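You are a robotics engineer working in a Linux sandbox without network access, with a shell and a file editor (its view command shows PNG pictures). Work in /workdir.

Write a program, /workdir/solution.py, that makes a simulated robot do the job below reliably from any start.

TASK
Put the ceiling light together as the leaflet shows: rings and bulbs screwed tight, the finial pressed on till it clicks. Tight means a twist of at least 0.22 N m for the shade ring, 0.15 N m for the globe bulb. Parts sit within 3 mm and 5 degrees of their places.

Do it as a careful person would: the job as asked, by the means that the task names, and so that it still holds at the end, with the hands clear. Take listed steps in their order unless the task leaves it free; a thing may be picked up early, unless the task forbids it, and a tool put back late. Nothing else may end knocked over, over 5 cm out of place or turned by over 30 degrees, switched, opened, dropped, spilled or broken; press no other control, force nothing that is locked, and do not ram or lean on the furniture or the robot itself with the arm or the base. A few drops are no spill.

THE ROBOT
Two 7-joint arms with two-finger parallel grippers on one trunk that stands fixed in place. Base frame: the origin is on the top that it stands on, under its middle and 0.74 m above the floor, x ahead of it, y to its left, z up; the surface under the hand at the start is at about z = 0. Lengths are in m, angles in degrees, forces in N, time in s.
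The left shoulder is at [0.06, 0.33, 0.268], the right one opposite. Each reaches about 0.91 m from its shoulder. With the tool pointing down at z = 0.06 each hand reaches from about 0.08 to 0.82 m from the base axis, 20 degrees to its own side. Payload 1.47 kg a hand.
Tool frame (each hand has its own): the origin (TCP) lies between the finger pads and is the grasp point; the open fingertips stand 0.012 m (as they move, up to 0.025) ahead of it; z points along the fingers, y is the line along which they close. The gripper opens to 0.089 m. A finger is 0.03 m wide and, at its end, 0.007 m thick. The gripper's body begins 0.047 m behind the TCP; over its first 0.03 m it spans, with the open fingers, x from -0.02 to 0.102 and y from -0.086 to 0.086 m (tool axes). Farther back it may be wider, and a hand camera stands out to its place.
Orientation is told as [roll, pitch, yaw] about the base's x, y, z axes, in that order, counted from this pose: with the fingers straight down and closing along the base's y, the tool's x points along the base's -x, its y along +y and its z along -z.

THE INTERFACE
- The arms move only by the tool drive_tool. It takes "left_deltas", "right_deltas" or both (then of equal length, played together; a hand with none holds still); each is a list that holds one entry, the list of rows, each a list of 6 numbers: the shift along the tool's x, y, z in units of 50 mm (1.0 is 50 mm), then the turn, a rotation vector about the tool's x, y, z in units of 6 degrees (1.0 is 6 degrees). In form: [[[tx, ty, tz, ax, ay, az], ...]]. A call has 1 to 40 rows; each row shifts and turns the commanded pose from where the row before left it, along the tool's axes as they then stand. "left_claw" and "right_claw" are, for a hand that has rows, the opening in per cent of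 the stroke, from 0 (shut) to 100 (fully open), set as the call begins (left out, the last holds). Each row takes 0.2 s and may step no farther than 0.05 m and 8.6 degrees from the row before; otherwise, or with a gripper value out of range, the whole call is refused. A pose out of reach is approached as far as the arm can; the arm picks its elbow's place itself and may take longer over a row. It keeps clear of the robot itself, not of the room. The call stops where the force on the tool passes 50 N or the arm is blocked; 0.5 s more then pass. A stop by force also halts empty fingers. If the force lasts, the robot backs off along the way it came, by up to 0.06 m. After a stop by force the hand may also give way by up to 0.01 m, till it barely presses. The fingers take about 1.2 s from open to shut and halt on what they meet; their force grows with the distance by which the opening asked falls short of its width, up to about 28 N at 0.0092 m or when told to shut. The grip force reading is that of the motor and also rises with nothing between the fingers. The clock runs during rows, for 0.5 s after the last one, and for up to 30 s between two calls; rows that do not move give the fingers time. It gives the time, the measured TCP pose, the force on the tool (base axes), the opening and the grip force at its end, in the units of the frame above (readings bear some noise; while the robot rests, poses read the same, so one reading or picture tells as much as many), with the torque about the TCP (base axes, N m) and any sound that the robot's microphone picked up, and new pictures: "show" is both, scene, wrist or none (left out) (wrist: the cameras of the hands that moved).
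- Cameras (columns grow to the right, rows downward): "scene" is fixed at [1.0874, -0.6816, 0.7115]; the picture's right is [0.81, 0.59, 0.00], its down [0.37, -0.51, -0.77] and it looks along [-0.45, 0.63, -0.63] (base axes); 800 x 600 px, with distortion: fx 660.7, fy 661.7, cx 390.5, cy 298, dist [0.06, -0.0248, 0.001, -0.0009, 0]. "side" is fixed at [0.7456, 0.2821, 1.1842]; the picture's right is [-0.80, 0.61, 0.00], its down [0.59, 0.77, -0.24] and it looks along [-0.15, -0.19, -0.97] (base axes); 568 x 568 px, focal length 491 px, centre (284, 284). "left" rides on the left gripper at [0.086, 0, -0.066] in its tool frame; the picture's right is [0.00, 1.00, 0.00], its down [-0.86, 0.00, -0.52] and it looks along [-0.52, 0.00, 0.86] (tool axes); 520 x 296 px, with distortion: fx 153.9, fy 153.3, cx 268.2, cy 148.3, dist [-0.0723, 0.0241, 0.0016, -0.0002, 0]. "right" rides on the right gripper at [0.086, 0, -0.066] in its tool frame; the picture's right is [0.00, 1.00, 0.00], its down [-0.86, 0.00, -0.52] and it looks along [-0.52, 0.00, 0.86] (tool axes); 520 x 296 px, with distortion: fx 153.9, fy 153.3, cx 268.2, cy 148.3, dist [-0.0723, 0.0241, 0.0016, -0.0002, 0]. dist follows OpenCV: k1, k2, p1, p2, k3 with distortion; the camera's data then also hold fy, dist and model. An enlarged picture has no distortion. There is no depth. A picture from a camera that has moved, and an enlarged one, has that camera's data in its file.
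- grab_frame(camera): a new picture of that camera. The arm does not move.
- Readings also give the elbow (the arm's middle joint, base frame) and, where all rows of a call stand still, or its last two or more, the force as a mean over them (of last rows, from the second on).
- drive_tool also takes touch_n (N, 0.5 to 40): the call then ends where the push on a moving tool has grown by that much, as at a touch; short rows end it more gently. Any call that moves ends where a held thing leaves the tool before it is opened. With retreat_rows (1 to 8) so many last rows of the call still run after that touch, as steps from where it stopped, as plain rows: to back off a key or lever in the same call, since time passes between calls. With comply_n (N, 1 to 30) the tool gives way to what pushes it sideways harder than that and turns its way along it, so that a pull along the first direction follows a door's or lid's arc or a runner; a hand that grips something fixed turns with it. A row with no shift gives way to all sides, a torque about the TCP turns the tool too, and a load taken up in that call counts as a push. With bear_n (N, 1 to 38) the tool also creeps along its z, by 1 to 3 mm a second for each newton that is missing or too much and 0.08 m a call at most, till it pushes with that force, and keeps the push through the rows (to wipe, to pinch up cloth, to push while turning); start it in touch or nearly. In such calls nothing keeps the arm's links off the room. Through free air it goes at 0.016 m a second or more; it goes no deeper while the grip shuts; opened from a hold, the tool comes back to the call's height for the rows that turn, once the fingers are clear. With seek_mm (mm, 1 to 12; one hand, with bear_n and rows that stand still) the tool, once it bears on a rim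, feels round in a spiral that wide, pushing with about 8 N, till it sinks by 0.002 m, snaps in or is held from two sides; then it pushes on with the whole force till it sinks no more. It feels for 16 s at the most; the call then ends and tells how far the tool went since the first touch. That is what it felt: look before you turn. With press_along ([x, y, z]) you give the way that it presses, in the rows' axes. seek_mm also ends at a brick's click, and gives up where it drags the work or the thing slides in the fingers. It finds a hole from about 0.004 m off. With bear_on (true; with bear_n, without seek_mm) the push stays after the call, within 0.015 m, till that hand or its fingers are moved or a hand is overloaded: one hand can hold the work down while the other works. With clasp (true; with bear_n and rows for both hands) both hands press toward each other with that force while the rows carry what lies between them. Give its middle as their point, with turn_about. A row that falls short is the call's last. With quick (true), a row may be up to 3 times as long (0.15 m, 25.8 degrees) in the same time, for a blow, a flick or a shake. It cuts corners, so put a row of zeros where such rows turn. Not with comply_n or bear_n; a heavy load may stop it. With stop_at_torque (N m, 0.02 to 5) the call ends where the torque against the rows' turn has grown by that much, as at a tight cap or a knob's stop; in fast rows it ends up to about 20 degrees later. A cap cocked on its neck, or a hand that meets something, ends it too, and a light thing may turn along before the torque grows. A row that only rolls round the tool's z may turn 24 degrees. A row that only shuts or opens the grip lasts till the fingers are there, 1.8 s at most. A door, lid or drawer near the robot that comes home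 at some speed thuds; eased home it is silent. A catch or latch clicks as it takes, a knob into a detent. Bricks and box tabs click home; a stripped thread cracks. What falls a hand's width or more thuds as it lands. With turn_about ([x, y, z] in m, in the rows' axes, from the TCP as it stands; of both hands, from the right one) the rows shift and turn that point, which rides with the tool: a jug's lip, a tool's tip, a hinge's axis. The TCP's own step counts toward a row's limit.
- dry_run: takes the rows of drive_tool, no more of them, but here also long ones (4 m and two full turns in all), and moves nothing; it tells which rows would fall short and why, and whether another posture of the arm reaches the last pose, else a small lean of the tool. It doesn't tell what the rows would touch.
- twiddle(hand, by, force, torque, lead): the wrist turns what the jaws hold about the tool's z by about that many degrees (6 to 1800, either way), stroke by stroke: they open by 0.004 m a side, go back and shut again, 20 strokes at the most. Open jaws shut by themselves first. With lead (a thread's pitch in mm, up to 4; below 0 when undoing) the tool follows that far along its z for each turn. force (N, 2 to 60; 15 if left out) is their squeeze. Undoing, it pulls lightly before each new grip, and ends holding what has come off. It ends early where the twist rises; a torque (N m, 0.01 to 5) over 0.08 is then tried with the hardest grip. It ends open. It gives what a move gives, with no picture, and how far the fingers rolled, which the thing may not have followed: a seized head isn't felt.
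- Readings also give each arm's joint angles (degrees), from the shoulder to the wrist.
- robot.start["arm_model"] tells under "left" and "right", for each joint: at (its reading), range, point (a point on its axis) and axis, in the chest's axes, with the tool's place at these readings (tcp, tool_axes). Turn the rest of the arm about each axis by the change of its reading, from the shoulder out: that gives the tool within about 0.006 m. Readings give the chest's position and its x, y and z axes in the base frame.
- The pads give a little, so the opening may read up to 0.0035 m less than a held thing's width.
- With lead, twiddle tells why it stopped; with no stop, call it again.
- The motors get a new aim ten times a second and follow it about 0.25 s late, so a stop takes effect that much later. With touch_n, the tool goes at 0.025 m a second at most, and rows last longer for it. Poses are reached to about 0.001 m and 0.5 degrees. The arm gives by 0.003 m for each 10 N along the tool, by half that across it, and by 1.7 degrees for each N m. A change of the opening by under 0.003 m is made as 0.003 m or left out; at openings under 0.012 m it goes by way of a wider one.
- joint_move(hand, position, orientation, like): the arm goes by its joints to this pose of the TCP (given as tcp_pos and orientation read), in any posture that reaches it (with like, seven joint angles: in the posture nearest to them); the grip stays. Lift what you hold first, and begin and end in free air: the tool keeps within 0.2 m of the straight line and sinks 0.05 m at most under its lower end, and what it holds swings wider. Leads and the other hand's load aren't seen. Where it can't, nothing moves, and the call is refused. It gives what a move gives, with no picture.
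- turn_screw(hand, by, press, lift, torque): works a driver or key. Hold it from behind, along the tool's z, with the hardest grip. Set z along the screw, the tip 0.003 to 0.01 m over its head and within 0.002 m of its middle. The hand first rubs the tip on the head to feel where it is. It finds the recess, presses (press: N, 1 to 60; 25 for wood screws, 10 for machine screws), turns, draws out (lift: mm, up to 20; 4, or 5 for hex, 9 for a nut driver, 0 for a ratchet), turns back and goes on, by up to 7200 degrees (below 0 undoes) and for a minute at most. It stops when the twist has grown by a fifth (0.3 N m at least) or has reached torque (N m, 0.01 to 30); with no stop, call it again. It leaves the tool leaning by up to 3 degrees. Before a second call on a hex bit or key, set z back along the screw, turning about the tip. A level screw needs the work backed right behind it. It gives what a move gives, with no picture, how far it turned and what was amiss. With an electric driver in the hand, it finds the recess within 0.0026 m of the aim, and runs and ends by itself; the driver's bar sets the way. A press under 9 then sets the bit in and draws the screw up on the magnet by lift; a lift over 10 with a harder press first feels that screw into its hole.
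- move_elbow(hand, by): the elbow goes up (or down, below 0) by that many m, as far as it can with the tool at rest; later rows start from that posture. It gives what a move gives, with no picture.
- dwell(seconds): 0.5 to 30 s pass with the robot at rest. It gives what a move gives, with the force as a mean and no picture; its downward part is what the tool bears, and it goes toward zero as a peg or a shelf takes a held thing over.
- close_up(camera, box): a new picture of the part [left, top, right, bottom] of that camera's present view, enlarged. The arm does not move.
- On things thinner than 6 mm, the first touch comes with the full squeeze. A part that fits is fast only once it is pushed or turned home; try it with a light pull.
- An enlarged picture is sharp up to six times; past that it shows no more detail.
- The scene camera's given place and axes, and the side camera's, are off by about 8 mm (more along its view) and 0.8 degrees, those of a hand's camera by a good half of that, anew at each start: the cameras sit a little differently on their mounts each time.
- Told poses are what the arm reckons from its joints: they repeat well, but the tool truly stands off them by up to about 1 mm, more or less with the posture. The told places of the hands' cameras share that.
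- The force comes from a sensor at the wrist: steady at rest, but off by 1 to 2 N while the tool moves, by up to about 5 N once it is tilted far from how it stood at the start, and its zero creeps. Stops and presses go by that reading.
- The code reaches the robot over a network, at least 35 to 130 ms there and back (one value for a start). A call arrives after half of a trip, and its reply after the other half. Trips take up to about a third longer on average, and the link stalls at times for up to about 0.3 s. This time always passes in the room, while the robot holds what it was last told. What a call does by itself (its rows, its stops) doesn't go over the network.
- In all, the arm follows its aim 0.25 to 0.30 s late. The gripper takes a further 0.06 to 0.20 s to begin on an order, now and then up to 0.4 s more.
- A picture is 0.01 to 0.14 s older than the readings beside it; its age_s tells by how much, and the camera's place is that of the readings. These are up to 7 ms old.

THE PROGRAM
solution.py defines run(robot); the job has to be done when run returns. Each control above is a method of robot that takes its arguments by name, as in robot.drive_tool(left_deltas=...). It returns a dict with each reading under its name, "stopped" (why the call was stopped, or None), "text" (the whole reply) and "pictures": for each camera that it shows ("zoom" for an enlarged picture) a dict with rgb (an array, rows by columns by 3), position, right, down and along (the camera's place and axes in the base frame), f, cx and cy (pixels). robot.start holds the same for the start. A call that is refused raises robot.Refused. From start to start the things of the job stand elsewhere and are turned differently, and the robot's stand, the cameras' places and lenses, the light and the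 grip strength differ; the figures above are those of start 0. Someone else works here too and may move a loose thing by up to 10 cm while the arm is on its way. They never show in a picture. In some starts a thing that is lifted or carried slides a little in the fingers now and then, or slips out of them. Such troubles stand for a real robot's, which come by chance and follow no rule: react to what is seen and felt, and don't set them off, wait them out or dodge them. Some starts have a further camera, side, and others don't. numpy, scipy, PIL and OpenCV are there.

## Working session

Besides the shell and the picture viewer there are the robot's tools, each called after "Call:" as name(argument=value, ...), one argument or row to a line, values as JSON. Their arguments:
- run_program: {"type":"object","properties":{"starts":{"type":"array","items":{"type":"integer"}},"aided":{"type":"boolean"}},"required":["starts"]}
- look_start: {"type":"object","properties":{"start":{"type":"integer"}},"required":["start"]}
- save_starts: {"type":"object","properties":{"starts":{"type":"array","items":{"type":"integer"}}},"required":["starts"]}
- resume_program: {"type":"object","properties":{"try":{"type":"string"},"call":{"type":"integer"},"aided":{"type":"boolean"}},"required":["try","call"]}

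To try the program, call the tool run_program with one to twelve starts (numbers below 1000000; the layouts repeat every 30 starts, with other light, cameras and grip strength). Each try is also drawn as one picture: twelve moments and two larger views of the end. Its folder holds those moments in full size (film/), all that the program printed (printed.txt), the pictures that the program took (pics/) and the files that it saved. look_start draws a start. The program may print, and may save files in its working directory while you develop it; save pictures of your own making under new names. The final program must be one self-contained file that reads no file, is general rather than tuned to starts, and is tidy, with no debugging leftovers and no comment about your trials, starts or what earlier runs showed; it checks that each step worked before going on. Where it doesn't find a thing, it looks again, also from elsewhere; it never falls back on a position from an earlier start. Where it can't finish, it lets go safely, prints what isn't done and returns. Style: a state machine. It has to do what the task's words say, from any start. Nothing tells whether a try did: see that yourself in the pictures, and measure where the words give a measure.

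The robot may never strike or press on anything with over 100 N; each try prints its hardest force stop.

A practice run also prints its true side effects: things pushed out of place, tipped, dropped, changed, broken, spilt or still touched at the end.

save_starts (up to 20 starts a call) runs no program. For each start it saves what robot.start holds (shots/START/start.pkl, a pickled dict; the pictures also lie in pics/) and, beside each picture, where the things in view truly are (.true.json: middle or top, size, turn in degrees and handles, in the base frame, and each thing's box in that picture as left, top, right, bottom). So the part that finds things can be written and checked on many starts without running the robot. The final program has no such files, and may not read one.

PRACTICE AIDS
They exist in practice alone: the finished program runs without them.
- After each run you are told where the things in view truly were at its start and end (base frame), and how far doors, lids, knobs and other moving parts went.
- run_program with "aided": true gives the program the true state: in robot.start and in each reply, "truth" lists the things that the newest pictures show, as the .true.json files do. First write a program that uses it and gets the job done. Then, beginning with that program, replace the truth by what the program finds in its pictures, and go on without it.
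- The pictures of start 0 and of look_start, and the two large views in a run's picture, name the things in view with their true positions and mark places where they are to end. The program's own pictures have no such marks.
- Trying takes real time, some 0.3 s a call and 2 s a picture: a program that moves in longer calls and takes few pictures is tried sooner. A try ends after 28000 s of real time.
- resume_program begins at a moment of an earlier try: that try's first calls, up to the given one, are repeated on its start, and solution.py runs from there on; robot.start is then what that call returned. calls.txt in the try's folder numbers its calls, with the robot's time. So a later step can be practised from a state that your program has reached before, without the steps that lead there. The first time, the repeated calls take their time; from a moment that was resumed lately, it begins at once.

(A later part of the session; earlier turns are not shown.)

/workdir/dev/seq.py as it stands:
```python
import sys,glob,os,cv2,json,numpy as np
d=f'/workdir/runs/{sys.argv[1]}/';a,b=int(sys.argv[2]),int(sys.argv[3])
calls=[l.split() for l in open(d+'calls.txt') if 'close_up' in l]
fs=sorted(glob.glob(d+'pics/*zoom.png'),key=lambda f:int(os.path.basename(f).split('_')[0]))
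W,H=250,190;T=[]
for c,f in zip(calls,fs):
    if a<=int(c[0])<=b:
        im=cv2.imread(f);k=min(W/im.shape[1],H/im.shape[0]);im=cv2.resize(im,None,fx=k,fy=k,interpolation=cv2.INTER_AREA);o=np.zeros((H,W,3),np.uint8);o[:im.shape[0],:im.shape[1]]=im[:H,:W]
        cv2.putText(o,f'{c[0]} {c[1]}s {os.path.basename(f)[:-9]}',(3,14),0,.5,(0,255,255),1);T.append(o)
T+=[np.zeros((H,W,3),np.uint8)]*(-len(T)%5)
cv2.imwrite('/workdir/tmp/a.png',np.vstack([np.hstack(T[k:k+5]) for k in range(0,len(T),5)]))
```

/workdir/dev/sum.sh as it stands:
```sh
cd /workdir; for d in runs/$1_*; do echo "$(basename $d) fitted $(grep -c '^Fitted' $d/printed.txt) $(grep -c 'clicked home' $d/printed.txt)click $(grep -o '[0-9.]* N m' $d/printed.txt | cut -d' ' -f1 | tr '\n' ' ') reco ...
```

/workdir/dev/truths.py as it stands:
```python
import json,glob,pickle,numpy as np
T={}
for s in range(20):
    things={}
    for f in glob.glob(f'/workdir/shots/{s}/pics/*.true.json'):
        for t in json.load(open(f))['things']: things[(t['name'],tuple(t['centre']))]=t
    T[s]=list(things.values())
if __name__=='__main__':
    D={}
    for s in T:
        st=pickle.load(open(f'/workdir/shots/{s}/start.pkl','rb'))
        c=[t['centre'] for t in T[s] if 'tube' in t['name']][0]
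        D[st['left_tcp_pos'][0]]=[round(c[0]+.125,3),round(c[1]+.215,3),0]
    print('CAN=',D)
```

Call:
run_program(
  starts=[250,251,252,253,254,255,256,257,258,259],
)

```text
start 250: the program ran to its end; ended at 1028 s after 613 calls; force stops 0; side effects: none; picture: runs/046_start250/film.png
truly, at the start (base frame, m): socket sleeve middle [0.701, -0.198, 0.029], turned 164.0 degrees; enamel shade middle [0.643, -0.401, 0.028], turned 169.0 degrees; socket sleeve middle [0.617, -0.167, 0.029], turned -112.0 degrees; enamel shade middle [0.427, -0.387, 0.028], turned 68.0 degrees; socket sleeve middle [0.542, -0.166, 0.029], turned 88.0 degrees; enamel shade middle [0.447, 0.393, 0.028], turned 87.0 degrees; stem tube middle [0.425, -0.185, 0.053], turned 90.0 degrees; shade ring middle [0.595, 0.325, 0.02], turned 90.0 degrees; shade ring middle [0.583, 0.482, 0.016], turned 149.0 degrees; shade ring middle [0.68, 0.325, 0.02], turned 90.0 degrees; globe bulb middle [0.665, 0.235, 0.05], turned 90.0 degrees; globe bulb middle [0.53, 0.245, 0.031], turned -3.0 degrees; globe bulb middle [0.36, 0.217, 0.027], turned 175.0 degrees; finial middle [0.715, 0.448, 0.023], turned -6.0 degrees; light leaflet middle [0.233, 0.043, 0.133], turned 90.0 degrees; lamp canopy middle [0.55, 0.03, 0.068], turned 90.0 degrees
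truly, at the end (base frame, m): socket sleeve middle [0.602, 0.109, 0.049], turned -124.0 degrees; enamel shade middle [0.455, 0.034, 0.081], turned -73.0 degrees; socket sleeve middle [0.456, 0.035, 0.049], turned -115.0 degrees; enamel shade middle [0.593, -0.053, 0.081], turned 18.0 degrees; socket sleeve middle [0.593, -0.054, 0.049], turned 70.0 degrees; enamel shade middle [0.602, 0.108, 0.081], turned 84.0 degrees; stem tube middle [0.55, 0.03, 0.073], turned 52.0 degrees; shade ring middle [0.602, 0.109, 0.077], turned -132.0 degrees; shade ring middle [0.457, 0.035, 0.077], turned 155.0 degrees; shade ring middle [0.593, -0.054, 0.077], turned -117.0 degrees; globe bulb middle [0.457, 0.035, 0.109], turned -97.0 degrees; globe bulb middle [0.602, 0.109, 0.109], turned 80.0 degrees; globe bulb middle [0.593, -0.054, 0.109], turned 112.0 degrees; finial middle [0.551, 0.03, 0.131], turned 81.0 degrees; drop cloth middle [0.222, 0.59, 0.025], its own corners [[0.142, 0.687, 0.007], [0.19, 0.593, 0.001], [0.141, 0.512, 0.04], [0.304, 0.586, 0.003]], 16% lying open
Fitted: socket sleeve, seated.
Fitted: socket sleeve, seated.
Fitted: socket sleeve, seated.
Fitted: stem tube, seated.
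Fitted: finial, clicked home.
Fitted: enamel shade, seated.
Fitted: enamel shade, seated.
Fitted: enamel shade, seated.
Fitted: shade ring, tightened to 0.51 N m.
Fitted: shade ring, tightened to 0.41 N m.
Fitted: shade ring, tightened to 0.50 N m.
Fitted: globe bulb, tightened to 0.24 N m.
Fitted: globe bulb, tightened to 0.23 N m.
Fitted: globe bulb, tightened to 0.23 N m.
The light is put together.

start 251: the program ran to its end; ended at 1044 s after 611 calls; force stops 0; side effects: none; picture: runs/046_start251/film.png
truly, at the start (base frame, m): socket sleeve middle [0.723, 0.076, 0.029], turned 90.0 degrees; enamel shade middle [0.646, -0.369, 0.028], turned -128.0 degrees; socket sleeve middle [0.701, -0.152, 0.029], turned -108.0 degrees; enamel shade middle [0.36, -0.32, 0.023], turned 71.0 degrees; socket sleeve middle [0.506, -0.217, 0.029], turned 62.0 degrees; enamel shade middle [0.407, 0.409, 0.028], turned 77.0 degrees; stem tube middle [0.425, -0.185, 0.053], turned 90.0 degrees; shade ring middle [0.595, 0.325, 0.02], turned 90.0 degrees; shade ring middle [0.646, 0.465, 0.02], turned 27.0 degrees; shade ring middle [0.68, 0.325, 0.02], turned 90.0 degrees; globe bulb middle [0.665, 0.235, 0.05], turned 90.0 degrees; globe bulb middle [0.565, 0.235, 0.05], turned 90.0 degrees; globe bulb middle [0.481, 0.269, 0.031], turned -81.0 degrees; finial middle [0.722, 0.128, 0.023], turned -158.0 degrees; light leaflet middle [0.232, 0.025, 0.133], turned 80.0 degrees; lamp canopy middle [0.55, 0.03, 0.068], turned 90.0 degrees
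truly, at the end (base frame, m): socket sleeve middle [0.602, 0.111, 0.049], turned 133.0 degrees; enamel shade middle [0.458, 0.034, 0.081], turned -10.0 degrees; socket sleeve middle [0.457, 0.034, 0.049], turned -96.0 degrees; enamel shade middle [0.595, -0.052, 0.081], turned 22.0 degrees; socket sleeve middle [0.595, -0.052, 0.049], turned 44.0 degrees; enamel shade middle [0.602, 0.11, 0.081], turned 72.0 degrees; stem tube middle [0.551, 0.031, 0.073], turned 72.0 degrees; shade ring middle [0.457, 0.035, 0.077], turned -115.0 degrees; shade ring middle [0.601, 0.11, 0.077], turned 30.0 degrees; shade ring middle [0.595, -0.052, 0.077], turned -130.0 degrees; globe bulb middle [0.457, 0.035, 0.109], turned 174.0 degrees; globe bulb middle [0.601, 0.11, 0.109], turned -68.0 degrees; globe bulb middle [0.595, -0.052, 0.109], turned 126.0 degrees; finial middle [0.551, 0.031, 0.131], turned 75.0 degrees; drop cloth middle [0.222, 0.59, 0.025], its own corners [[0.142, 0.687, 0.007], [0.189, 0.593, 0.001], [0.14, 0.512, 0.04], [0.304, 0.586, 0.003]], 16% lying open
Fitted: socket sleeve, seated.
Fitted: socket sleeve, seated.
Fitted: socket sleeve, seated.
Fitted: stem tube, seated.
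Fitted: finial, clicked home.
Fitted: enamel shade, seated.
Fitted: enamel shade, seated.
Fitted: enamel shade, seated.
Fitted: shade ring, tightened to 0.40 N m.
Fitted: shade ring, tightened to 0.42 N m.
Fitted: shade ring, tightened to 0.47 N m.
Fitted: globe bulb, tightened to 0.23 N m.
Fitted: globe bulb, tightened to 0.24 N m.
Fitted: globe bulb, tightened to 0.23 N m.
The light is put together.

start 252: the program ran to its end; ended at 1060 s after 582 calls; force stops 0; side effects: none; picture: runs/046_start252/film.png
truly, at the start (base frame, m): socket sleeve middle [0.62, -0.235, 0.029], turned 90.0 degrees; enamel shade middle [0.615, -0.403, 0.028], turned -35.0 degrees; socket sleeve middle [0.538, -0.235, 0.029], turned 90.0 degrees; enamel shade middle [0.327, -0.363, 0.026], turned 79.0 degrees; socket sleeve middle [0.46, -0.294, 0.029], turned 5.0 degrees; enamel shade middle [0.355, 0.35, 0.028], turned 58.0 degrees; stem tube middle [0.375, -0.235, 0.053], turned 90.0 degrees; shade ring middle [0.545, 0.275, 0.02], turned 90.0 degrees; shade ring middle [0.557, 0.404, 0.02], turned -127.0 degrees; shade ring middle [0.63, 0.275, 0.02], turned 90.0 degrees; globe bulb middle [0.615, 0.185, 0.05], turned 90.0 degrees; globe bulb middle [0.355, 0.202, 0.031], turned -81.0 degrees; globe bulb middle [0.415, 0.185, 0.05], turned 90.0 degrees; finial middle [0.649, 0.342, 0.023], turned -84.0 degrees; lamp canopy middle [0.5, -0.02, 0.068], turned 90.0 degrees; lamp work board middle [0.505, -0.02, 0.015], turned 90.0 degrees
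truly, at the end (base frame, m): socket sleeve middle [0.408, -0.016, 0.049], turned 132.0 degrees; enamel shade middle [0.544, -0.104, 0.081], turned 23.0 degrees; socket sleeve middle [0.544, -0.104, 0.049], turned 87.0 degrees; enamel shade middle [0.407, -0.017, 0.081], turned 28.0 degrees; socket sleeve middle [0.552, 0.057, 0.049], turned 18.0 degrees; enamel shade middle [0.553, 0.059, 0.081], turned -63.0 degrees; stem tube middle [0.501, -0.021, 0.073], turned 117.0 degrees; shade ring middle [0.552, 0.058, 0.077], turned 61.0 degrees; shade ring middle [0.544, -0.104, 0.077], turned -3.0 degrees; shade ring middle [0.407, -0.016, 0.077], turned -85.0 degrees; globe bulb middle [0.407, -0.016, 0.109], turned -69.0 degrees; globe bulb middle [0.552, 0.058, 0.109], turned 126.0 degrees; globe bulb middle [0.544, -0.104, 0.109], turned 77.0 degrees; finial middle [0.501, -0.021, 0.131], turned 79.0 degrees; drop cloth middle [0.172, 0.54, 0.025], its own corners [[0.092, 0.637, 0.007], [0.14, 0.543, 0.001], [0.091, 0.462, 0.04], [0.254, 0.536, 0.003]], 16% lying open
Fitted: socket sleeve, seated.
Fitted: socket sleeve, seated.
Fitted: socket sleeve, seated.
Fitted: stem tube, seated.
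Fitted: finial, clicked home.
Fitted: enamel shade, seated.
Fitted: enamel shade, seated.
Fitted: enamel shade, seated.
Fitted: shade ring, tightened to 0.51 N m.
Fitted: shade ring, tightened to 0.54 N m.
Fitted: shade ring, tightened to 0.47 N m.
Fitted: globe bulb, tightened to 0.23 N m.
Fitted: globe bulb, tightened to 0.23 N m.
Fitted: globe bulb, tightened to 0.23 N m.
The light is put together.

start 253: the program ran to its end; ended at 682 s after 407 calls; force stops 0; side effects: none; picture: runs/046_start253/film.png
truly, at the start (base frame, m): socket sleeve middle [0.714, -0.077, 0.029], turned -11.0 degrees; enamel shade middle [0.658, -0.301, 0.028], turned -143.0 degrees; socket sleeve middle [0.588, -0.085, 0.029], turned 90.0 degrees; enamel shade middle [0.446, -0.32, 0.025], turned -133.0 degrees; socket sleeve middle [0.506, -0.085, 0.029], turned 90.0 degrees; enamel shade middle [0.457, 0.546, 0.028], turned 75.0 degrees; stem tube middle [0.425, -0.085, 0.053], turned 90.0 degrees; shade ring middle [0.595, 0.425, 0.02], turned 90.0 degrees; shade ring middle [0.61, 0.563, 0.02], turned -18.0 degrees; shade ring middle [0.68, 0.425, 0.02], turned 90.0 degrees; globe bulb middle [0.665, 0.335, 0.05], turned 90.0 degrees; globe bulb middle [0.565, 0.335, 0.05], turned 90.0 degrees; globe bulb middle [0.338, 0.317, 0.019], turned -164.0 degrees; finial middle [0.679, 0.555, 0.023], turned -138.0 degrees; drop cloth middle [0.222, 0.69, 0.025], its own corners [[0.142, 0.787, 0.007], [0.189, 0.693, 0.001], [0.14, 0.612, 0.04], [0.304, 0.686, 0.003]], 16% lying open; light leaflet middle [0.225, 0.065, 0.133], turned 93.0 degrees
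truly, at the end (base frame, m): socket sleeve middle [0.597, 0.211, 0.049], turned 33.0 degrees; enamel shade middle [0.658, -0.301, 0.028], turned -143.0 degrees; socket sleeve middle [0.597, 0.049, 0.049], turned 105.0 degrees; enamel shade middle [0.446, -0.32, 0.025], turned -133.0 degrees; socket sleeve middle [0.457, 0.131, 0.049], turned 135.0 degrees; enamel shade middle [0.457, 0.546, 0.028], turned 75.0 degrees; stem tube middle [0.496, -0.15, 0.053], turned 82.0 degrees; shade ring middle [0.595, 0.425, 0.02], turned 90.0 degrees; shade ring middle [0.61, 0.563, 0.02], turned -17.0 degrees; shade ring middle [0.68, 0.425, 0.02], turned 90.0 degrees; globe bulb middle [0.665, 0.335, 0.05], turned 90.0 degrees; globe bulb middle [0.565, 0.335, 0.05], turned 90.0 degrees; globe bulb middle [0.338, 0.317, 0.019], turned -164.0 degrees; finial middle [0.678, 0.556, 0.023], turned 153.0 degrees; drop cloth middle [0.222, 0.69, 0.025], its own corners [[0.142, 0.787, 0.007], [0.189, 0.693, 0.001], [0.14, 0.612, 0.04], [0.304, 0.686, 0.003]], 16% lying open; lamp canopy middle [0.55, 0.13, 0.068], turned 90.0 degrees
Fitted: socket sleeve, seated.
Fitted: socket sleeve, seated.
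Fitted: socket sleeve, seated.
Not fitted: 1 x stem tube, 1 x finial, 3 x enamel shade, 3 x shade ring, 3 x globe bulb. Last trouble: the stem tube couldn't be fitted as it was held.

start 254: the program ran to its end; ended at 1037 s after 607 calls; force stops 0; side effects: none; picture: runs/046_start254/film.png
truly, at the start (base frame, m): socket sleeve middle [0.718, -0.213, 0.029], turned -70.0 degrees; enamel shade middle [0.671, -0.402, 0.028], turned -180.0 degrees; socket sleeve middle [0.627, -0.207, 0.029], turned 44.0 degrees; enamel shade middle [0.399, -0.348, 0.028], turned 73.0 degrees; socket sleeve middle [0.506, -0.185, 0.029], turned 90.0 degrees; enamel shade middle [0.478, 0.415, 0.028], turned 178.0 degrees; stem tube middle [0.425, -0.185, 0.053], turned 90.0 degrees; shade ring middle [0.4, 0.267, 0.02], turned -16.0 degrees; shade ring middle [0.648, 0.504, 0.008], turned -175.0 degrees; shade ring middle [0.674, 0.334, 0.02], turned -136.0 degrees; globe bulb middle [0.619, 0.212, 0.031], turned -172.0 degrees; globe bulb middle [0.565, 0.235, 0.05], turned 90.0 degrees; globe bulb middle [0.509, 0.302, 0.031], turned 47.0 degrees; finial middle [0.68, 0.412, 0.029], turned 90.0 degrees; light leaflet middle [0.231, -0.022, 0.133], turned 85.0 degrees; lamp canopy middle [0.55, 0.03, 0.068], turned 90.0 degrees
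truly, at the end (base frame, m): socket sleeve middle [0.594, -0.053, 0.049], turned -72.0 degrees; enamel shade middle [0.455, 0.033, 0.081], turned -62.0 degrees; socket sleeve middle [0.456, 0.033, 0.049], turned 102.0 degrees; enamel shade middle [0.594, -0.054, 0.081], turned 27.0 degrees; socket sleeve middle [0.6, 0.11, 0.049], turned 132.0 degrees; enamel shade middle [0.601, 0.109, 0.081], turned 173.0 degrees; stem tube middle [0.549, 0.03, 0.073], turned 54.0 degrees; shade ring middle [0.594, -0.054, 0.077], turned 124.0 degrees; shade ring middle [0.456, 0.033, 0.077], turned -9.0 degrees; shade ring middle [0.6, 0.109, 0.077], turned -72.0 degrees; globe bulb middle [0.456, 0.033, 0.109], turned 158.0 degrees; globe bulb middle [0.6, 0.109, 0.109], turned -83.0 degrees; globe bulb middle [0.594, -0.054, 0.109], turned -38.0 degrees; finial middle [0.55, 0.029, 0.131], turned 73.0 degrees; drop cloth middle [0.222, 0.59, 0.025], its own corners [[0.142, 0.687, 0.007], [0.19, 0.593, 0.001], [0.141, 0.512, 0.04], [0.304, 0.586, 0.003]], 16% lying open
Fitted: socket sleeve, seated.
Fitted: socket sleeve, seated.
Fitted: socket sleeve, seated.
Fitted: stem tube, seated.
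Fitted: finial, clicked home.
Fitted: enamel shade, seated.
Fitted: enamel shade, seated.
Fitted: enamel shade, seated.
Fitted: shade ring, tightened to 0.45 N m.
Fitted: shade ring, tightened to 0.43 N m.
Fitted: shade ring, tightened to 0.48 N m.
Fitted: globe bulb, tightened to 0.24 N m.
Fitted: globe bulb, tightened to 0.24 N m.
Fitted: globe bulb, tightened to 0.23 N m.
The light is put together.

start 255: the program ran to its end; ended at 1038 s after 596 calls; force stops 0; side effects: none; picture: runs/046_start255/film.png
truly, at the start (base frame, m): socket sleeve middle [0.673, -0.254, 0.029], turned -18.0 degrees; enamel shade middle [0.616, -0.432, 0.028], turned -86.0 degrees; socket sleeve middle [0.57, -0.253, 0.029], turned 67.0 degrees; enamel shade middle [0.357, -0.367, 0.028], turned -75.0 degrees; socket sleeve middle [0.456, -0.235, 0.029], turned 90.0 degrees; enamel shade middle [0.404, 0.399, 0.028], turned -8.0 degrees; stem tube middle [0.375, -0.235, 0.053], turned 90.0 degrees; shade ring middle [0.521, 0.273, 0.02], turned -55.0 degrees; shade ring middle [0.546, 0.373, 0.02], turned 57.0 degrees; shade ring middle [0.63, 0.275, 0.02], turned 90.0 degrees; globe bulb middle [0.553, 0.177, 0.031], turned -151.0 degrees; globe bulb middle [0.43, 0.259, 0.031], turned -3.0 degrees; globe bulb middle [0.273, 0.338, 0.019], turned -63.0 degrees; finial middle [0.672, 0.385, 0.023], turned 74.0 degrees; lamp canopy middle [0.5, -0.02, 0.068], turned 90.0 degrees; light leaflet middle [0.183, -0.023, 0.133], turned 96.0 degrees
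truly, at the end (base frame, m): socket sleeve middle [0.542, -0.104, 0.049], turned -8.0 degrees; enamel shade middle [0.408, -0.012, 0.081], turned -16.0 degrees; socket sleeve middle [0.553, 0.057, 0.049], turned 83.0 degrees; enamel shade middle [0.542, -0.105, 0.081], turned -155.0 degrees; socket sleeve middle [0.407, -0.012, 0.049], turned 130.0 degrees; enamel shade middle [0.554, 0.056, 0.081], turned -15.0 degrees; stem tube middle [0.5, -0.02, 0.073], turned 69.0 degrees; shade ring middle [0.554, 0.057, 0.077], turned -2.0 degrees; shade ring middle [0.407, -0.013, 0.077], turned -161.0 degrees; shade ring middle [0.541, -0.105, 0.077], turned -131.0 degrees; globe bulb middle [0.407, -0.013, 0.109], turned 124.0 degrees; globe bulb middle [0.554, 0.057, 0.109], turned 50.0 degrees; globe bulb middle [0.541, -0.105, 0.109], turned 144.0 degrees; finial middle [0.501, -0.02, 0.131], turned 94.0 degrees; drop cloth middle [0.172, 0.54, 0.025], its own corners [[0.092, 0.637, 0.007], [0.14, 0.543, 0.001], [0.091, 0.462, 0.04], [0.254, 0.536, 0.003]], 16% lying open
Fitted: socket sleeve, seated.
Fitted: socket sleeve, seated.
Fitted: socket sleeve, seated.
Fitted: stem tube, seated.
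Fitted: finial, clicked home.
Fitted: enamel shade, seated.
Fitted: enamel shade, seated.
Fitted: enamel shade, seated.
Fitted: shade ring, tightened to 0.45 N m.
Fitted: shade ring, tightened to 0.41 N m.
Fitted: shade ring, tightened to 0.51 N m.
Fitted: globe bulb, tightened to 0.24 N m.
Fitted: globe bulb, tightened to 0.24 N m.
Fitted: globe bulb, tightened to 0.23 N m.
The light is put together.

start 256: the program ran to its end; ended at 982 s after 611 calls; force stops 0; side effects: none; picture: runs/046_start256/film.png
truly, at the start (base frame, m): socket sleeve middle [0.626, -0.214, 0.029], turned -1.0 degrees; enamel shade middle [0.601, -0.414, 0.028], turned -120.0 degrees; socket sleeve middle [0.538, -0.235, 0.029], turned 90.0 degrees; enamel shade middle [0.393, -0.441, 0.028], turned 19.0 degrees; socket sleeve middle [0.469, -0.219, 0.029], turned -95.0 degrees; enamel shade middle [0.33, 0.315, 0.027], turned 156.0 degrees; stem tube middle [0.375, -0.235, 0.053], turned 90.0 degrees; shade ring middle [0.473, 0.282, 0.02], turned -7.0 degrees; shade ring middle [0.501, 0.373, 0.02], turned -27.0 degrees; shade ring middle [0.63, 0.275, 0.02], turned 90.0 degrees; globe bulb middle [0.615, 0.185, 0.05], turned 90.0 degrees; globe bulb middle [0.515, 0.185, 0.05], turned 90.0 degrees; globe bulb middle [0.565, 0.266, 0.031], turned 4.0 degrees; finial middle [0.63, 0.362, 0.029], turned 90.0 degrees; light leaflet middle [0.208, -0.066, 0.133], turned 91.0 degrees; lamp canopy middle [0.5, -0.02, 0.068], turned 90.0 degrees
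truly, at the end (base frame, m): socket sleeve middle [0.546, -0.101, 0.049], turned -3.0 degrees; enamel shade middle [0.408, -0.016, 0.081], turned -62.0 degrees; socket sleeve middle [0.55, 0.061, 0.049], turned 136.0 degrees; enamel shade middle [0.547, -0.102, 0.081], turned 136.0 degrees; socket sleeve middle [0.407, -0.016, 0.049], turned -67.0 degrees; enamel shade middle [0.55, 0.061, 0.081], turned -156.0 degrees; stem tube middle [0.501, -0.019, 0.073], turned 79.0 degrees; shade ring middle [0.407, -0.017, 0.077], turned 104.0 degrees; shade ring middle [0.546, -0.102, 0.077], turned 49.0 degrees; shade ring middle [0.55, 0.061, 0.077], turned 170.0 degrees; globe bulb middle [0.407, -0.017, 0.109], turned -97.0 degrees; globe bulb middle [0.55, 0.061, 0.109], turned 156.0 degrees; globe bulb middle [0.546, -0.102, 0.109], turned 51.0 degrees; finial middle [0.501, -0.019, 0.131], turned 88.0 degrees; drop cloth middle [0.172, 0.54, 0.025], its own corners [[0.092, 0.637, 0.007], [0.14, 0.543, 0.001], [0.091, 0.462, 0.04], [0.254, 0.536, 0.003]], 16% lying open
Fitted: socket sleeve, seated.
Fitted: socket sleeve, seated.
Fitted: socket sleeve, seated.
Fitted: stem tube, seated.
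Fitted: finial, clicked home.
Fitted: enamel shade, seated.
Fitted: enamel shade, seated.
Fitted: enamel shade, seated.
Fitted: shade ring, tightened to 0.43 N m.
Fitted: shade ring, tightened to 0.44 N m.
Fitted: shade ring, tightened to 0.55 N m.
Fitted: globe bulb, tightened to 0.23 N m.
Fitted: globe bulb, tightened to 0.24 N m.
Fitted: globe bulb, tightened to 0.24 N m.
The light is put together.

start 257: the program ran to its end; ended at 1090 s after 658 calls; force stops 0; side effects: none; picture: runs/046_start257/film.png
truly, at the start (base frame, m): socket sleeve middle [0.709, -0.155, 0.029], turned -175.0 degrees; enamel shade middle [0.582, -0.374, 0.028], turned -171.0 degrees; socket sleeve middle [0.588, -0.185, 0.029], turned 90.0 degrees; enamel shade middle [0.387, -0.309, 0.028], turned -36.0 degrees; socket sleeve middle [0.501, -0.164, 0.029], turned 65.0 degrees; enamel shade middle [0.467, 0.385, 0.028], turned 90.0 degrees; stem tube middle [0.425, -0.185, 0.053], turned 90.0 degrees; shade ring middle [0.595, 0.325, 0.02], turned 90.0 degrees; shade ring middle [0.595, 0.412, 0.02], turned 90.0 degrees; shade ring middle [0.68, 0.325, 0.02], turned 90.0 degrees; globe bulb middle [0.434, 0.259, 0.031], turned -163.0 degrees; globe bulb middle [0.528, 0.257, 0.031], turned -170.0 degrees; globe bulb middle [0.355, 0.28, 0.019], turned 177.0 degrees; finial middle [0.676, 0.467, 0.023], turned 34.0 degrees; light leaflet middle [0.242, 0.111, 0.133], turned 90.0 degrees; lamp canopy middle [0.55, 0.03, 0.068], turned 90.0 degrees
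truly, at the end (base frame, m): socket sleeve middle [0.599, 0.112, 0.049], turned 168.0 degrees; enamel shade middle [0.457, 0.033, 0.081], turned -54.0 degrees; socket sleeve middle [0.456, 0.033, 0.049], turned 88.0 degrees; enamel shade middle [0.596, -0.051, 0.081], turned -98.0 degrees; socket sleeve middle [0.596, -0.051, 0.049], turned 93.0 degrees; enamel shade middle [0.598, 0.112, 0.081], turned 86.0 degrees; stem tube middle [0.55, 0.031, 0.073], turned 135.0 degrees; shade ring middle [0.596, -0.051, 0.077], turned -147.0 degrees; shade ring middle [0.457, 0.032, 0.077], turned -145.0 degrees; shade ring middle [0.599, 0.111, 0.077], turned 168.0 degrees; globe bulb middle [0.457, 0.032, 0.109], turned -37.0 degrees; globe bulb middle [0.599, 0.111, 0.109], turned 8.0 degrees; globe bulb middle [0.596, -0.051, 0.109], turned -51.0 degrees; finial middle [0.551, 0.031, 0.131], turned 111.0 degrees; drop cloth middle [0.222, 0.59, 0.025], its own corners [[0.142, 0.687, 0.007], [0.19, 0.593, 0.001], [0.141, 0.512, 0.04], [0.304, 0.586, 0.003]], 16% lying open
Fitted: socket sleeve, seated.
Fitted: socket sleeve, seated.
Fitted: socket sleeve, seated.
Fitted: stem tube, seated.
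Fitted: finial, clicked home.
Fitted: enamel shade, seated.
Fitted: enamel shade, seated.
Fitted: enamel shade, seated.
Fitted: shade ring, tightened to 0.41 N m.
Fitted: shade ring, tightened to 0.46 N m.
Fitted: shade ring, tightened to 0.53 N m.
Fitted: globe bulb, tightened to 0.24 N m.
Fitted: globe bulb, tightened to 0.23 N m.
Fitted: globe bulb, tightened to 0.24 N m.
The light is put together.

start 258: the program ran to its end; ended at 1028 s after 632 calls; force stops 0; side effects: none; picture: runs/046_start258/film.png
truly, at the start (base frame, m): socket sleeve middle [0.717, -0.185, 0.029], turned -75.0 degrees; enamel shade middle [0.669, -0.329, 0.028], turned -35.0 degrees; socket sleeve middle [0.634, -0.167, 0.029], turned -27.0 degrees; enamel shade middle [0.42, -0.344, 0.028], turned -141.0 degrees; socket sleeve middle [0.506, -0.185, 0.029], turned 90.0 degrees; enamel shade middle [0.378, 0.374, 0.026], turned -87.0 degrees; stem tube middle [0.425, -0.185, 0.053], turned 90.0 degrees; shade ring middle [0.595, 0.325, 0.02], turned 90.0 degrees; shade ring middle [0.61, 0.465, 0.02], turned -7.0 degrees; shade ring middle [0.68, 0.325, 0.02], turned 90.0 degrees; globe bulb middle [0.665, 0.235, 0.05], turned 90.0 degrees; globe bulb middle [0.499, 0.271, 0.031], turned 74.0 degrees; globe bulb middle [0.404, 0.233, 0.03], turned 101.0 degrees; finial middle [0.697, 0.426, 0.023], turned 68.0 degrees; drop cloth middle [0.222, 0.59, 0.025], its own corners [[0.142, 0.687, 0.007], [0.19, 0.593, 0.001], [0.141, 0.512, 0.04], [0.304, 0.586, 0.003]], 16% lying open; light leaflet middle [0.194, 0.01, 0.133], turned 87.0 degrees
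truly, at the end (base frame, m): socket sleeve middle [0.6, 0.109, 0.049], turned 35.0 degrees; enamel shade middle [0.455, 0.035, 0.081], turned 64.0 degrees; socket sleeve middle [0.593, -0.053, 0.049], turned -24.0 degrees; enamel shade middle [0.594, -0.053, 0.081], turned 127.0 degrees; socket sleeve middle [0.456, 0.034, 0.049], turned 84.0 degrees; enamel shade middle [0.6, 0.11, 0.081], turned -19.0 degrees; stem tube middle [0.549, 0.03, 0.073], turned 90.0 degrees; shade ring middle [0.6, 0.109, 0.077], turned 124.0 degrees; shade ring middle [0.455, 0.033, 0.077], turned 26.0 degrees; shade ring middle [0.593, -0.054, 0.077], turned -114.0 degrees; globe bulb middle [0.455, 0.033, 0.109], turned -54.0 degrees; globe bulb middle [0.6, 0.109, 0.109], turned 116.0 degrees; globe bulb middle [0.593, -0.054, 0.109], turned 99.0 degrees; finial middle [0.549, 0.029, 0.131], turned 67.0 degrees; drop cloth middle [0.222, 0.59, 0.025], its own corners [[0.142, 0.687, 0.007], [0.19, 0.593, 0.001], [0.141, 0.512, 0.04], [0.304, 0.586, 0.003]], 16% lying open
Fitted: socket sleeve, seated.
Fitted: socket sleeve, seated.
Fitted: socket sleeve, seated.
Fitted: stem tube, seated.
Fitted: finial, clicked home.
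Fitted: enamel shade, seated.
Fitted: enamel shade, seated.
Fitted: enamel shade, seated.
Fitted: shade ring, tightened to 0.41 N m.
Fitted: shade ring, tightened to 0.43 N m.
Fitted: shade ring, tightened to 0.41 N m.
Fitted: globe bulb, tightened to 0.23 N m.
Fitted: globe bulb, tightened to 0.24 N m.
Fitted: globe bulb, tightened to 0.24 N m.
The light is put together.

start 259: the program ran to its end; ended at 1317 s after 827 calls; force stops 0; side effects: none; picture: runs/046_start259/film.png
truly, at the start (base frame, m): socket sleeve middle [0.615, -0.096, 0.029], turned 152.0 degrees; enamel shade middle [0.593, -0.332, 0.028], turned -53.0 degrees; socket sleeve middle [0.54, -0.167, 0.029], turned 89.0 degrees; enamel shade middle [0.42, -0.275, 0.028], turned 90.0 degrees; socket sleeve middle [0.456, -0.135, 0.029], turned 90.0 degrees; enamel shade middle [0.323, 0.407, 0.025], turned 23.0 degrees; stem tube middle [0.375, -0.135, 0.053], turned 90.0 degrees; shade ring middle [0.467, 0.296, 0.02], turned -171.0 degrees; shade ring middle [0.567, 0.552, 0.008], turned -14.0 degrees; shade ring middle [0.544, 0.364, 0.02], turned -168.0 degrees; globe bulb middle [0.611, 0.35, 0.031], turned 154.0 degrees; globe bulb middle [0.565, 0.283, 0.031], turned -15.0 degrees; globe bulb middle [0.329, 0.272, 0.028], turned 166.0 degrees; finial middle [0.673, 0.434, 0.023], turned 45.0 degrees; lamp canopy middle [0.5, 0.08, 0.068], turned 90.0 degrees; lamp work board middle [0.505, 0.08, 0.015], turned 90.0 degrees
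truly, at the end (base frame, m): socket sleeve middle [0.542, -0.004, 0.049], turned 164.0 degrees; enamel shade middle [0.405, 0.084, 0.081], turned 2.0 degrees; socket sleeve middle [0.405, 0.085, 0.049], turned 145.0 degrees; enamel shade middle [0.542, -0.004, 0.081], turned 26.0 degrees; socket sleeve middle [0.551, 0.158, 0.049], turned 102.0 degrees; enamel shade middle [0.551, 0.158, 0.081], turned 96.0 degrees; stem tube middle [0.499, 0.08, 0.073], turned 87.0 degrees; shade ring middle [0.542, -0.004, 0.077], turned -156.0 degrees; shade ring middle [0.405, 0.084, 0.077], turned -102.0 degrees; shade ring middle [0.55, 0.158, 0.077], turned 164.0 degrees; globe bulb middle [0.405, 0.084, 0.109], turned -67.0 degrees; globe bulb middle [0.55, 0.158, 0.109], turned -178.0 degrees; globe bulb middle [0.542, -0.004, 0.109], turned -164.0 degrees; finial middle [0.499, 0.08, 0.131], turned -113.0 degrees
Fitted: socket sleeve, seated.
Fitted: socket sleeve, seated.
Fitted: socket sleeve, seated.
Fitted: stem tube, seated.
Fitted: finial, clicked home.
Fitted: enamel shade, seated.
Fitted: enamel shade, seated.
Fitted: enamel shade, seated.
Fitted: shade ring, tightened to 0.49 N m.
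Fitted: shade ring, tightened to 0.41 N m.
Fitted: shade ring, tightened to 0.43 N m.
Fitted: globe bulb, tightened to 0.23 N m.
Fitted: globe bulb, tightened to 0.23 N m.
Fitted: globe bulb, tightened to 0.23 N m.
The light is put together.
```

```bash
cd /workdir; sh dev/sum.sh 046 | cut -c1-90; sed -n 100,260p runs/046_start253/calls.txt | awk '{printf "%s:%d:%s ", $1,$2,substr($4,1,2)}'; python dev/seq.py 046_start253 100 175
```

```text
046_start250 fitted 14 1click 0.51 0.41 0.50 0.24 0.23 0.23  recov 1 The light is put toge
046_start251 fitted 14 1click 0.40 0.42 0.47 0.23 0.24 0.23  recov 1 The light is put toge
046_start252 fitted 14 1click 0.51 0.54 0.47 0.23 0.23 0.23  recov 1 The light is put toge
046_start253 fitted 3 0click  recov 0 Not fitted: 1 x stem tube, 1 x finial, 3 x enamel sh
046_start254 fitted 14 1click 0.45 0.43 0.48 0.24 0.24 0.23  recov 0 The light is put toge
046_start255 fitted 14 1click 0.45 0.41 0.51 0.24 0.24 0.23  recov 0 The light is put toge
046_start256 fitted 14 1click 0.43 0.44 0.55 0.23 0.24 0.24  recov 1 The light is put toge
046_start257 fitted 14 1click 0.41 0.46 0.53 0.24 0.23 0.24  recov 1 The light is put toge
046_start258 fitted 14 1click 0.41 0.43 0.41 0.23 0.24 0.24  recov 1 The light is put toge
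046_start259 fitted 14 1click 0.49 0.41 0.43 0.23 0.23 0.23  recov 1 The light is put toge
100:172:cl 101:172:cl 102:172:cl 103:179:jo 104:180:dr 105:180:cl 106:180:cl 107:180:cl 108:182:dr 109:182:cl 110:182:cl 111:186:dr 112:187:dr 113:189:dr 114:190:cl 115:191:jo 116:199:dr 117:201:dr 118:202:dr 119:204:dr 120:204:cl 121:204:cl 122:210:jo 123:211:dr 124:211:cl 125:211:cl 126:211:cl 127:213:dr 128:213:cl 129:213:cl 130:217:dr 131:218:dr 132:220:dr 133:221:cl 134:222:jo 135:230:dr 136:231:dr 137:233:dr 138:234:dr 139:235:cl 140:235:cl 141:241:jo 142:243:dr 143:243:cl 144:243:cl 145:243:cl 146:244:dr 147:244:cl 148:244:cl 149:248:dr 150:250:dr 151:252:dr 152:252:cl 153:254:jo 154:262:dr 155:263:dr 156:265:dr 157:266:dr 158:266:cl 159:266:cl 160:273:jo 161:274:dr 162:274:cl 163:274:cl 164:274:cl 165:276:dr 166:276:cl 167:276:cl 168:280:dr 169:281:dr 170:284:dr 171:284:cl 172:285:jo 173:293:dr 174:294:dr 175:296:dr 176:298:dr 177:298:cl 178:298:cl 179:305:jo 180:307:dr 181:307:cl 182:307:cl 183:307:cl 184:308:dr 185:309:cl 186:309:cl 187:312:dr 188:314:dr 189:316:dr 190:316:cl 191:318:jo 192:326:dr 193:327:dr 194:329:dr 195:330:dr 196:331:cl 197:331:cl 198:336:jo 199:338:dr 200:338:cl 201:338:cl 202:338:cl 203:340:dr 204:340:cl 205:340:cl 206:343:dr 207:345:dr 208:347:dr 209:347:cl 210:349:jo 211:357:dr 212:358:dr 213:360:dr 214:361:dr 215:361:cl 216:361:cl 217:369:jo 218:370:dr 219:370:cl 220:370:cl 221:371:cl 222:372:dr 223:372:cl 224:372:cl 225:376:dr 226:377:dr 227:380:dr 228:380:cl 229:381:jo 230:389:dr 231:391:dr 232:393:dr 233:394:dr 234:394:cl 235:394:cl 236:402:jo 237:403:dr 238:403:cl 239:403:cl 240:403:cl 241:405:dr 242:405:cl 243:405:cl 244:409:dr 245:410:dr 246:413:dr 247:413:cl 248:414:jo 249:422:dr 250:423:dr 251:425:dr 252:427:dr 253:427:cl 254:427:cl 255:434:jo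 256:436:dr 257:436:cl 258:436:cl 259:436:cl 260:437:dr 
```

View /workdir/tmp/a.png

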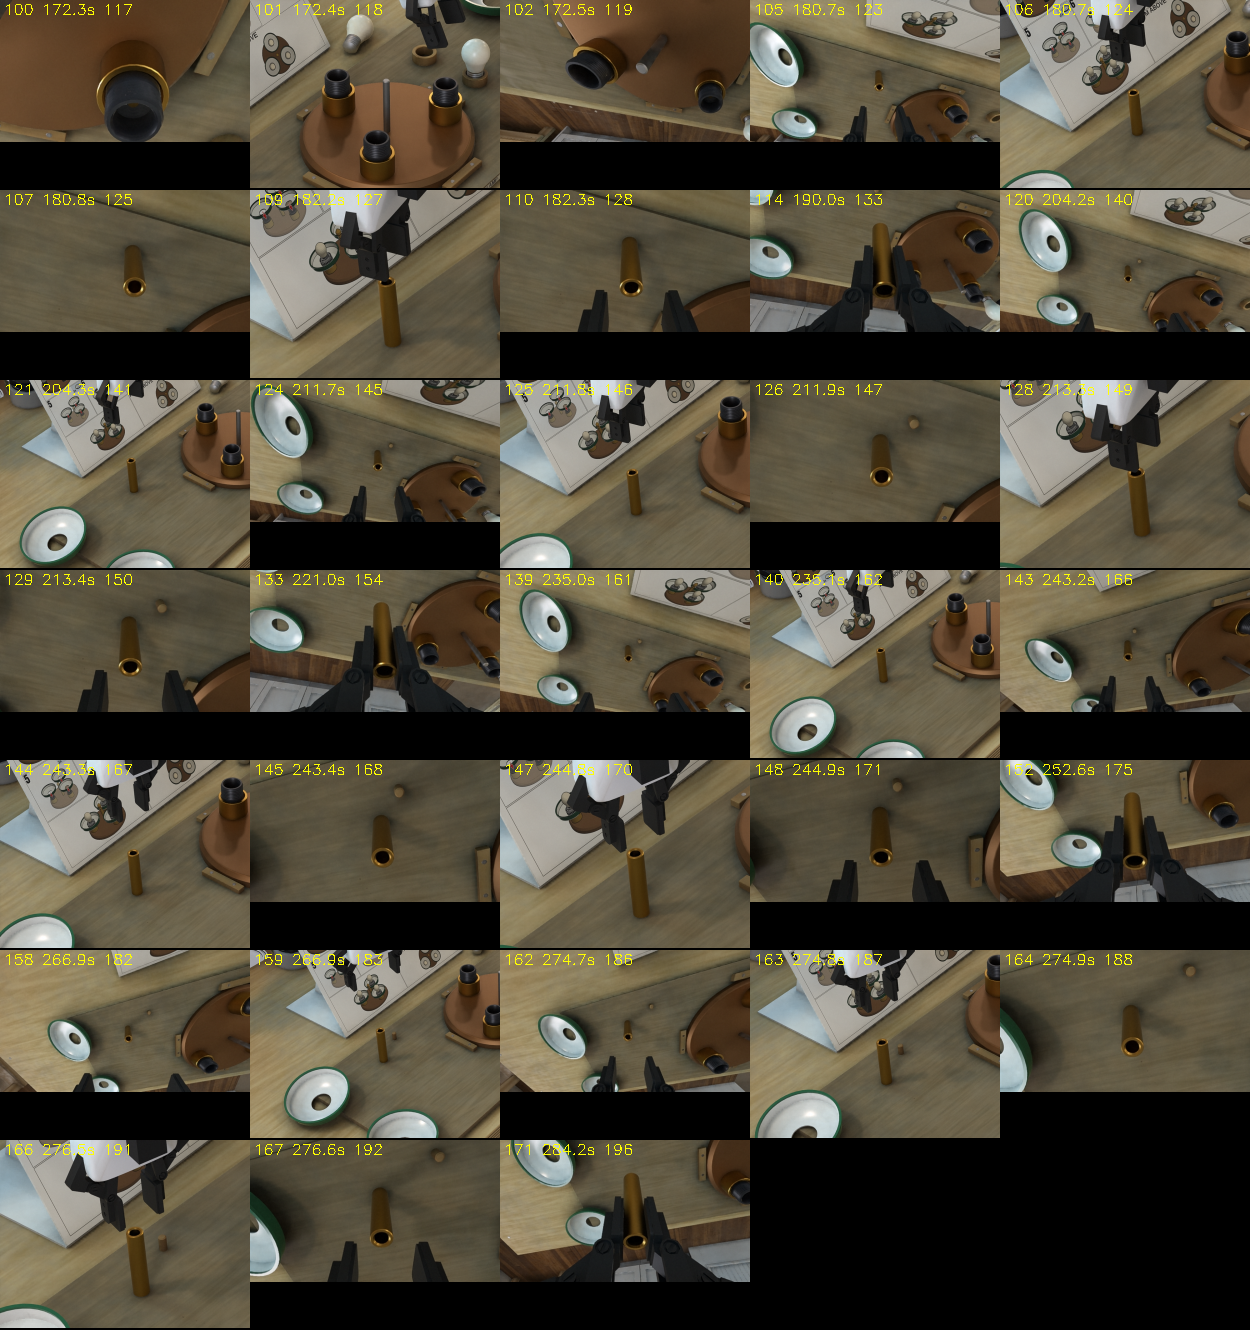

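Call:
save_starts(
  starts=[253],
)

```text
shots/253: start.pkl, pics/000_scene.true.json, pics/000_right.true.json, pics/000_left.true.json, pics/000_side.true.json
```

```bash
cd /workdir; sed -n 1,32p dev/fake.py | cut -c1-240
```

```text
exec(open('/workdir/dev/lib.py').read())
exec(compile(open('/workdir/dev/trace.py').read(),'/workdir/dev/trace.py','exec'))
from truths import T
K={k.name:k for k in LEAFLET_ORDER}
def layout(s,seed=0):
    rng=np.random.default_rng(seed*100+s);w=World()
    c=np.array([t['centre'] for t in T[s] if 'tube' in t['name']][0])+[.125,.215,0];c[2]=.012
    w._set_lamp(Pose(c))
    t=([t for t in T[s] if 'leaf' in t['name']] or [dict(centre=[.2,0],yaw=90)])[0]
    w.leaflet=[LEAFLET.within(Pose([*t['centre'][:2],0],spin(UP,t['yaw']-90))*Pose([.092,0,0]))]
    from scipy.spatial import cKDTree
    for t in sorted(T[s],key=lambda t:t.get('tilt',0)):
        if t['name'] in K:
            k=K[t['name']];best=None
            tree=cKDTree(np.concatenate([b.skin(.005) for b in w.bodies() if b.shape is not WORK_BOARD.shape])) if t['tilt'] else None
            for a in rng.permutation(np.arange(0,360,7)):
                R=aligning(UP,heading(a,90-t['tilt']));b=Body(k,Pose(np.array(t['centre'])-R[:,2]*k.height/2,R))
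                if not t['tilt']: best=(0,b);break
                bad=max(abs(w.headroom(b.skin(.003)))-.001,0)+.01*(tree.query(b.skin(.004))[0]<.003).sum()
                if best is None or bad<best[0]: best=(bad,b)
            b=best[1];w.loose.append(b.within(Pose(-np.clip(w.headroom(b.skin(.003)),-.001,.001)*UP)))
    return w
class Fake:
    class Refused(Exception): pass
    def __init__(s,n,seed=0):
        s.start=pickle.load(open(f'/workdir/shots/{n}/start.pkl','rb'));s.w=layout(n,seed);s.t=0;s.H={}
        rng=np.random.default_rng(n);s.errs={c:Pose(rng.normal(0,.002,3),turn(rng.normal(0,.005,3))) for c in ('left','right','scene')}
        for a in Rig(s).arms: s.H[a.side]=type('H',(),dict(T=a.pose,q=a.joints,w=.0888,m=a.model,mount=a.camera_mount,held=None,tz=0,part=None))()
        s.over={};s.snapped=False
        for i,b in enumerate(s.w.loose_parts(BULB)): b.ident=(1,0,2)[i]
    def reply(s,stopped=None,extra=''):
        r=dict(stopped=stopped,time=s.t,text=(f'stopped: {stopped}\n' if stopped else '')+extra,pictures={})
```

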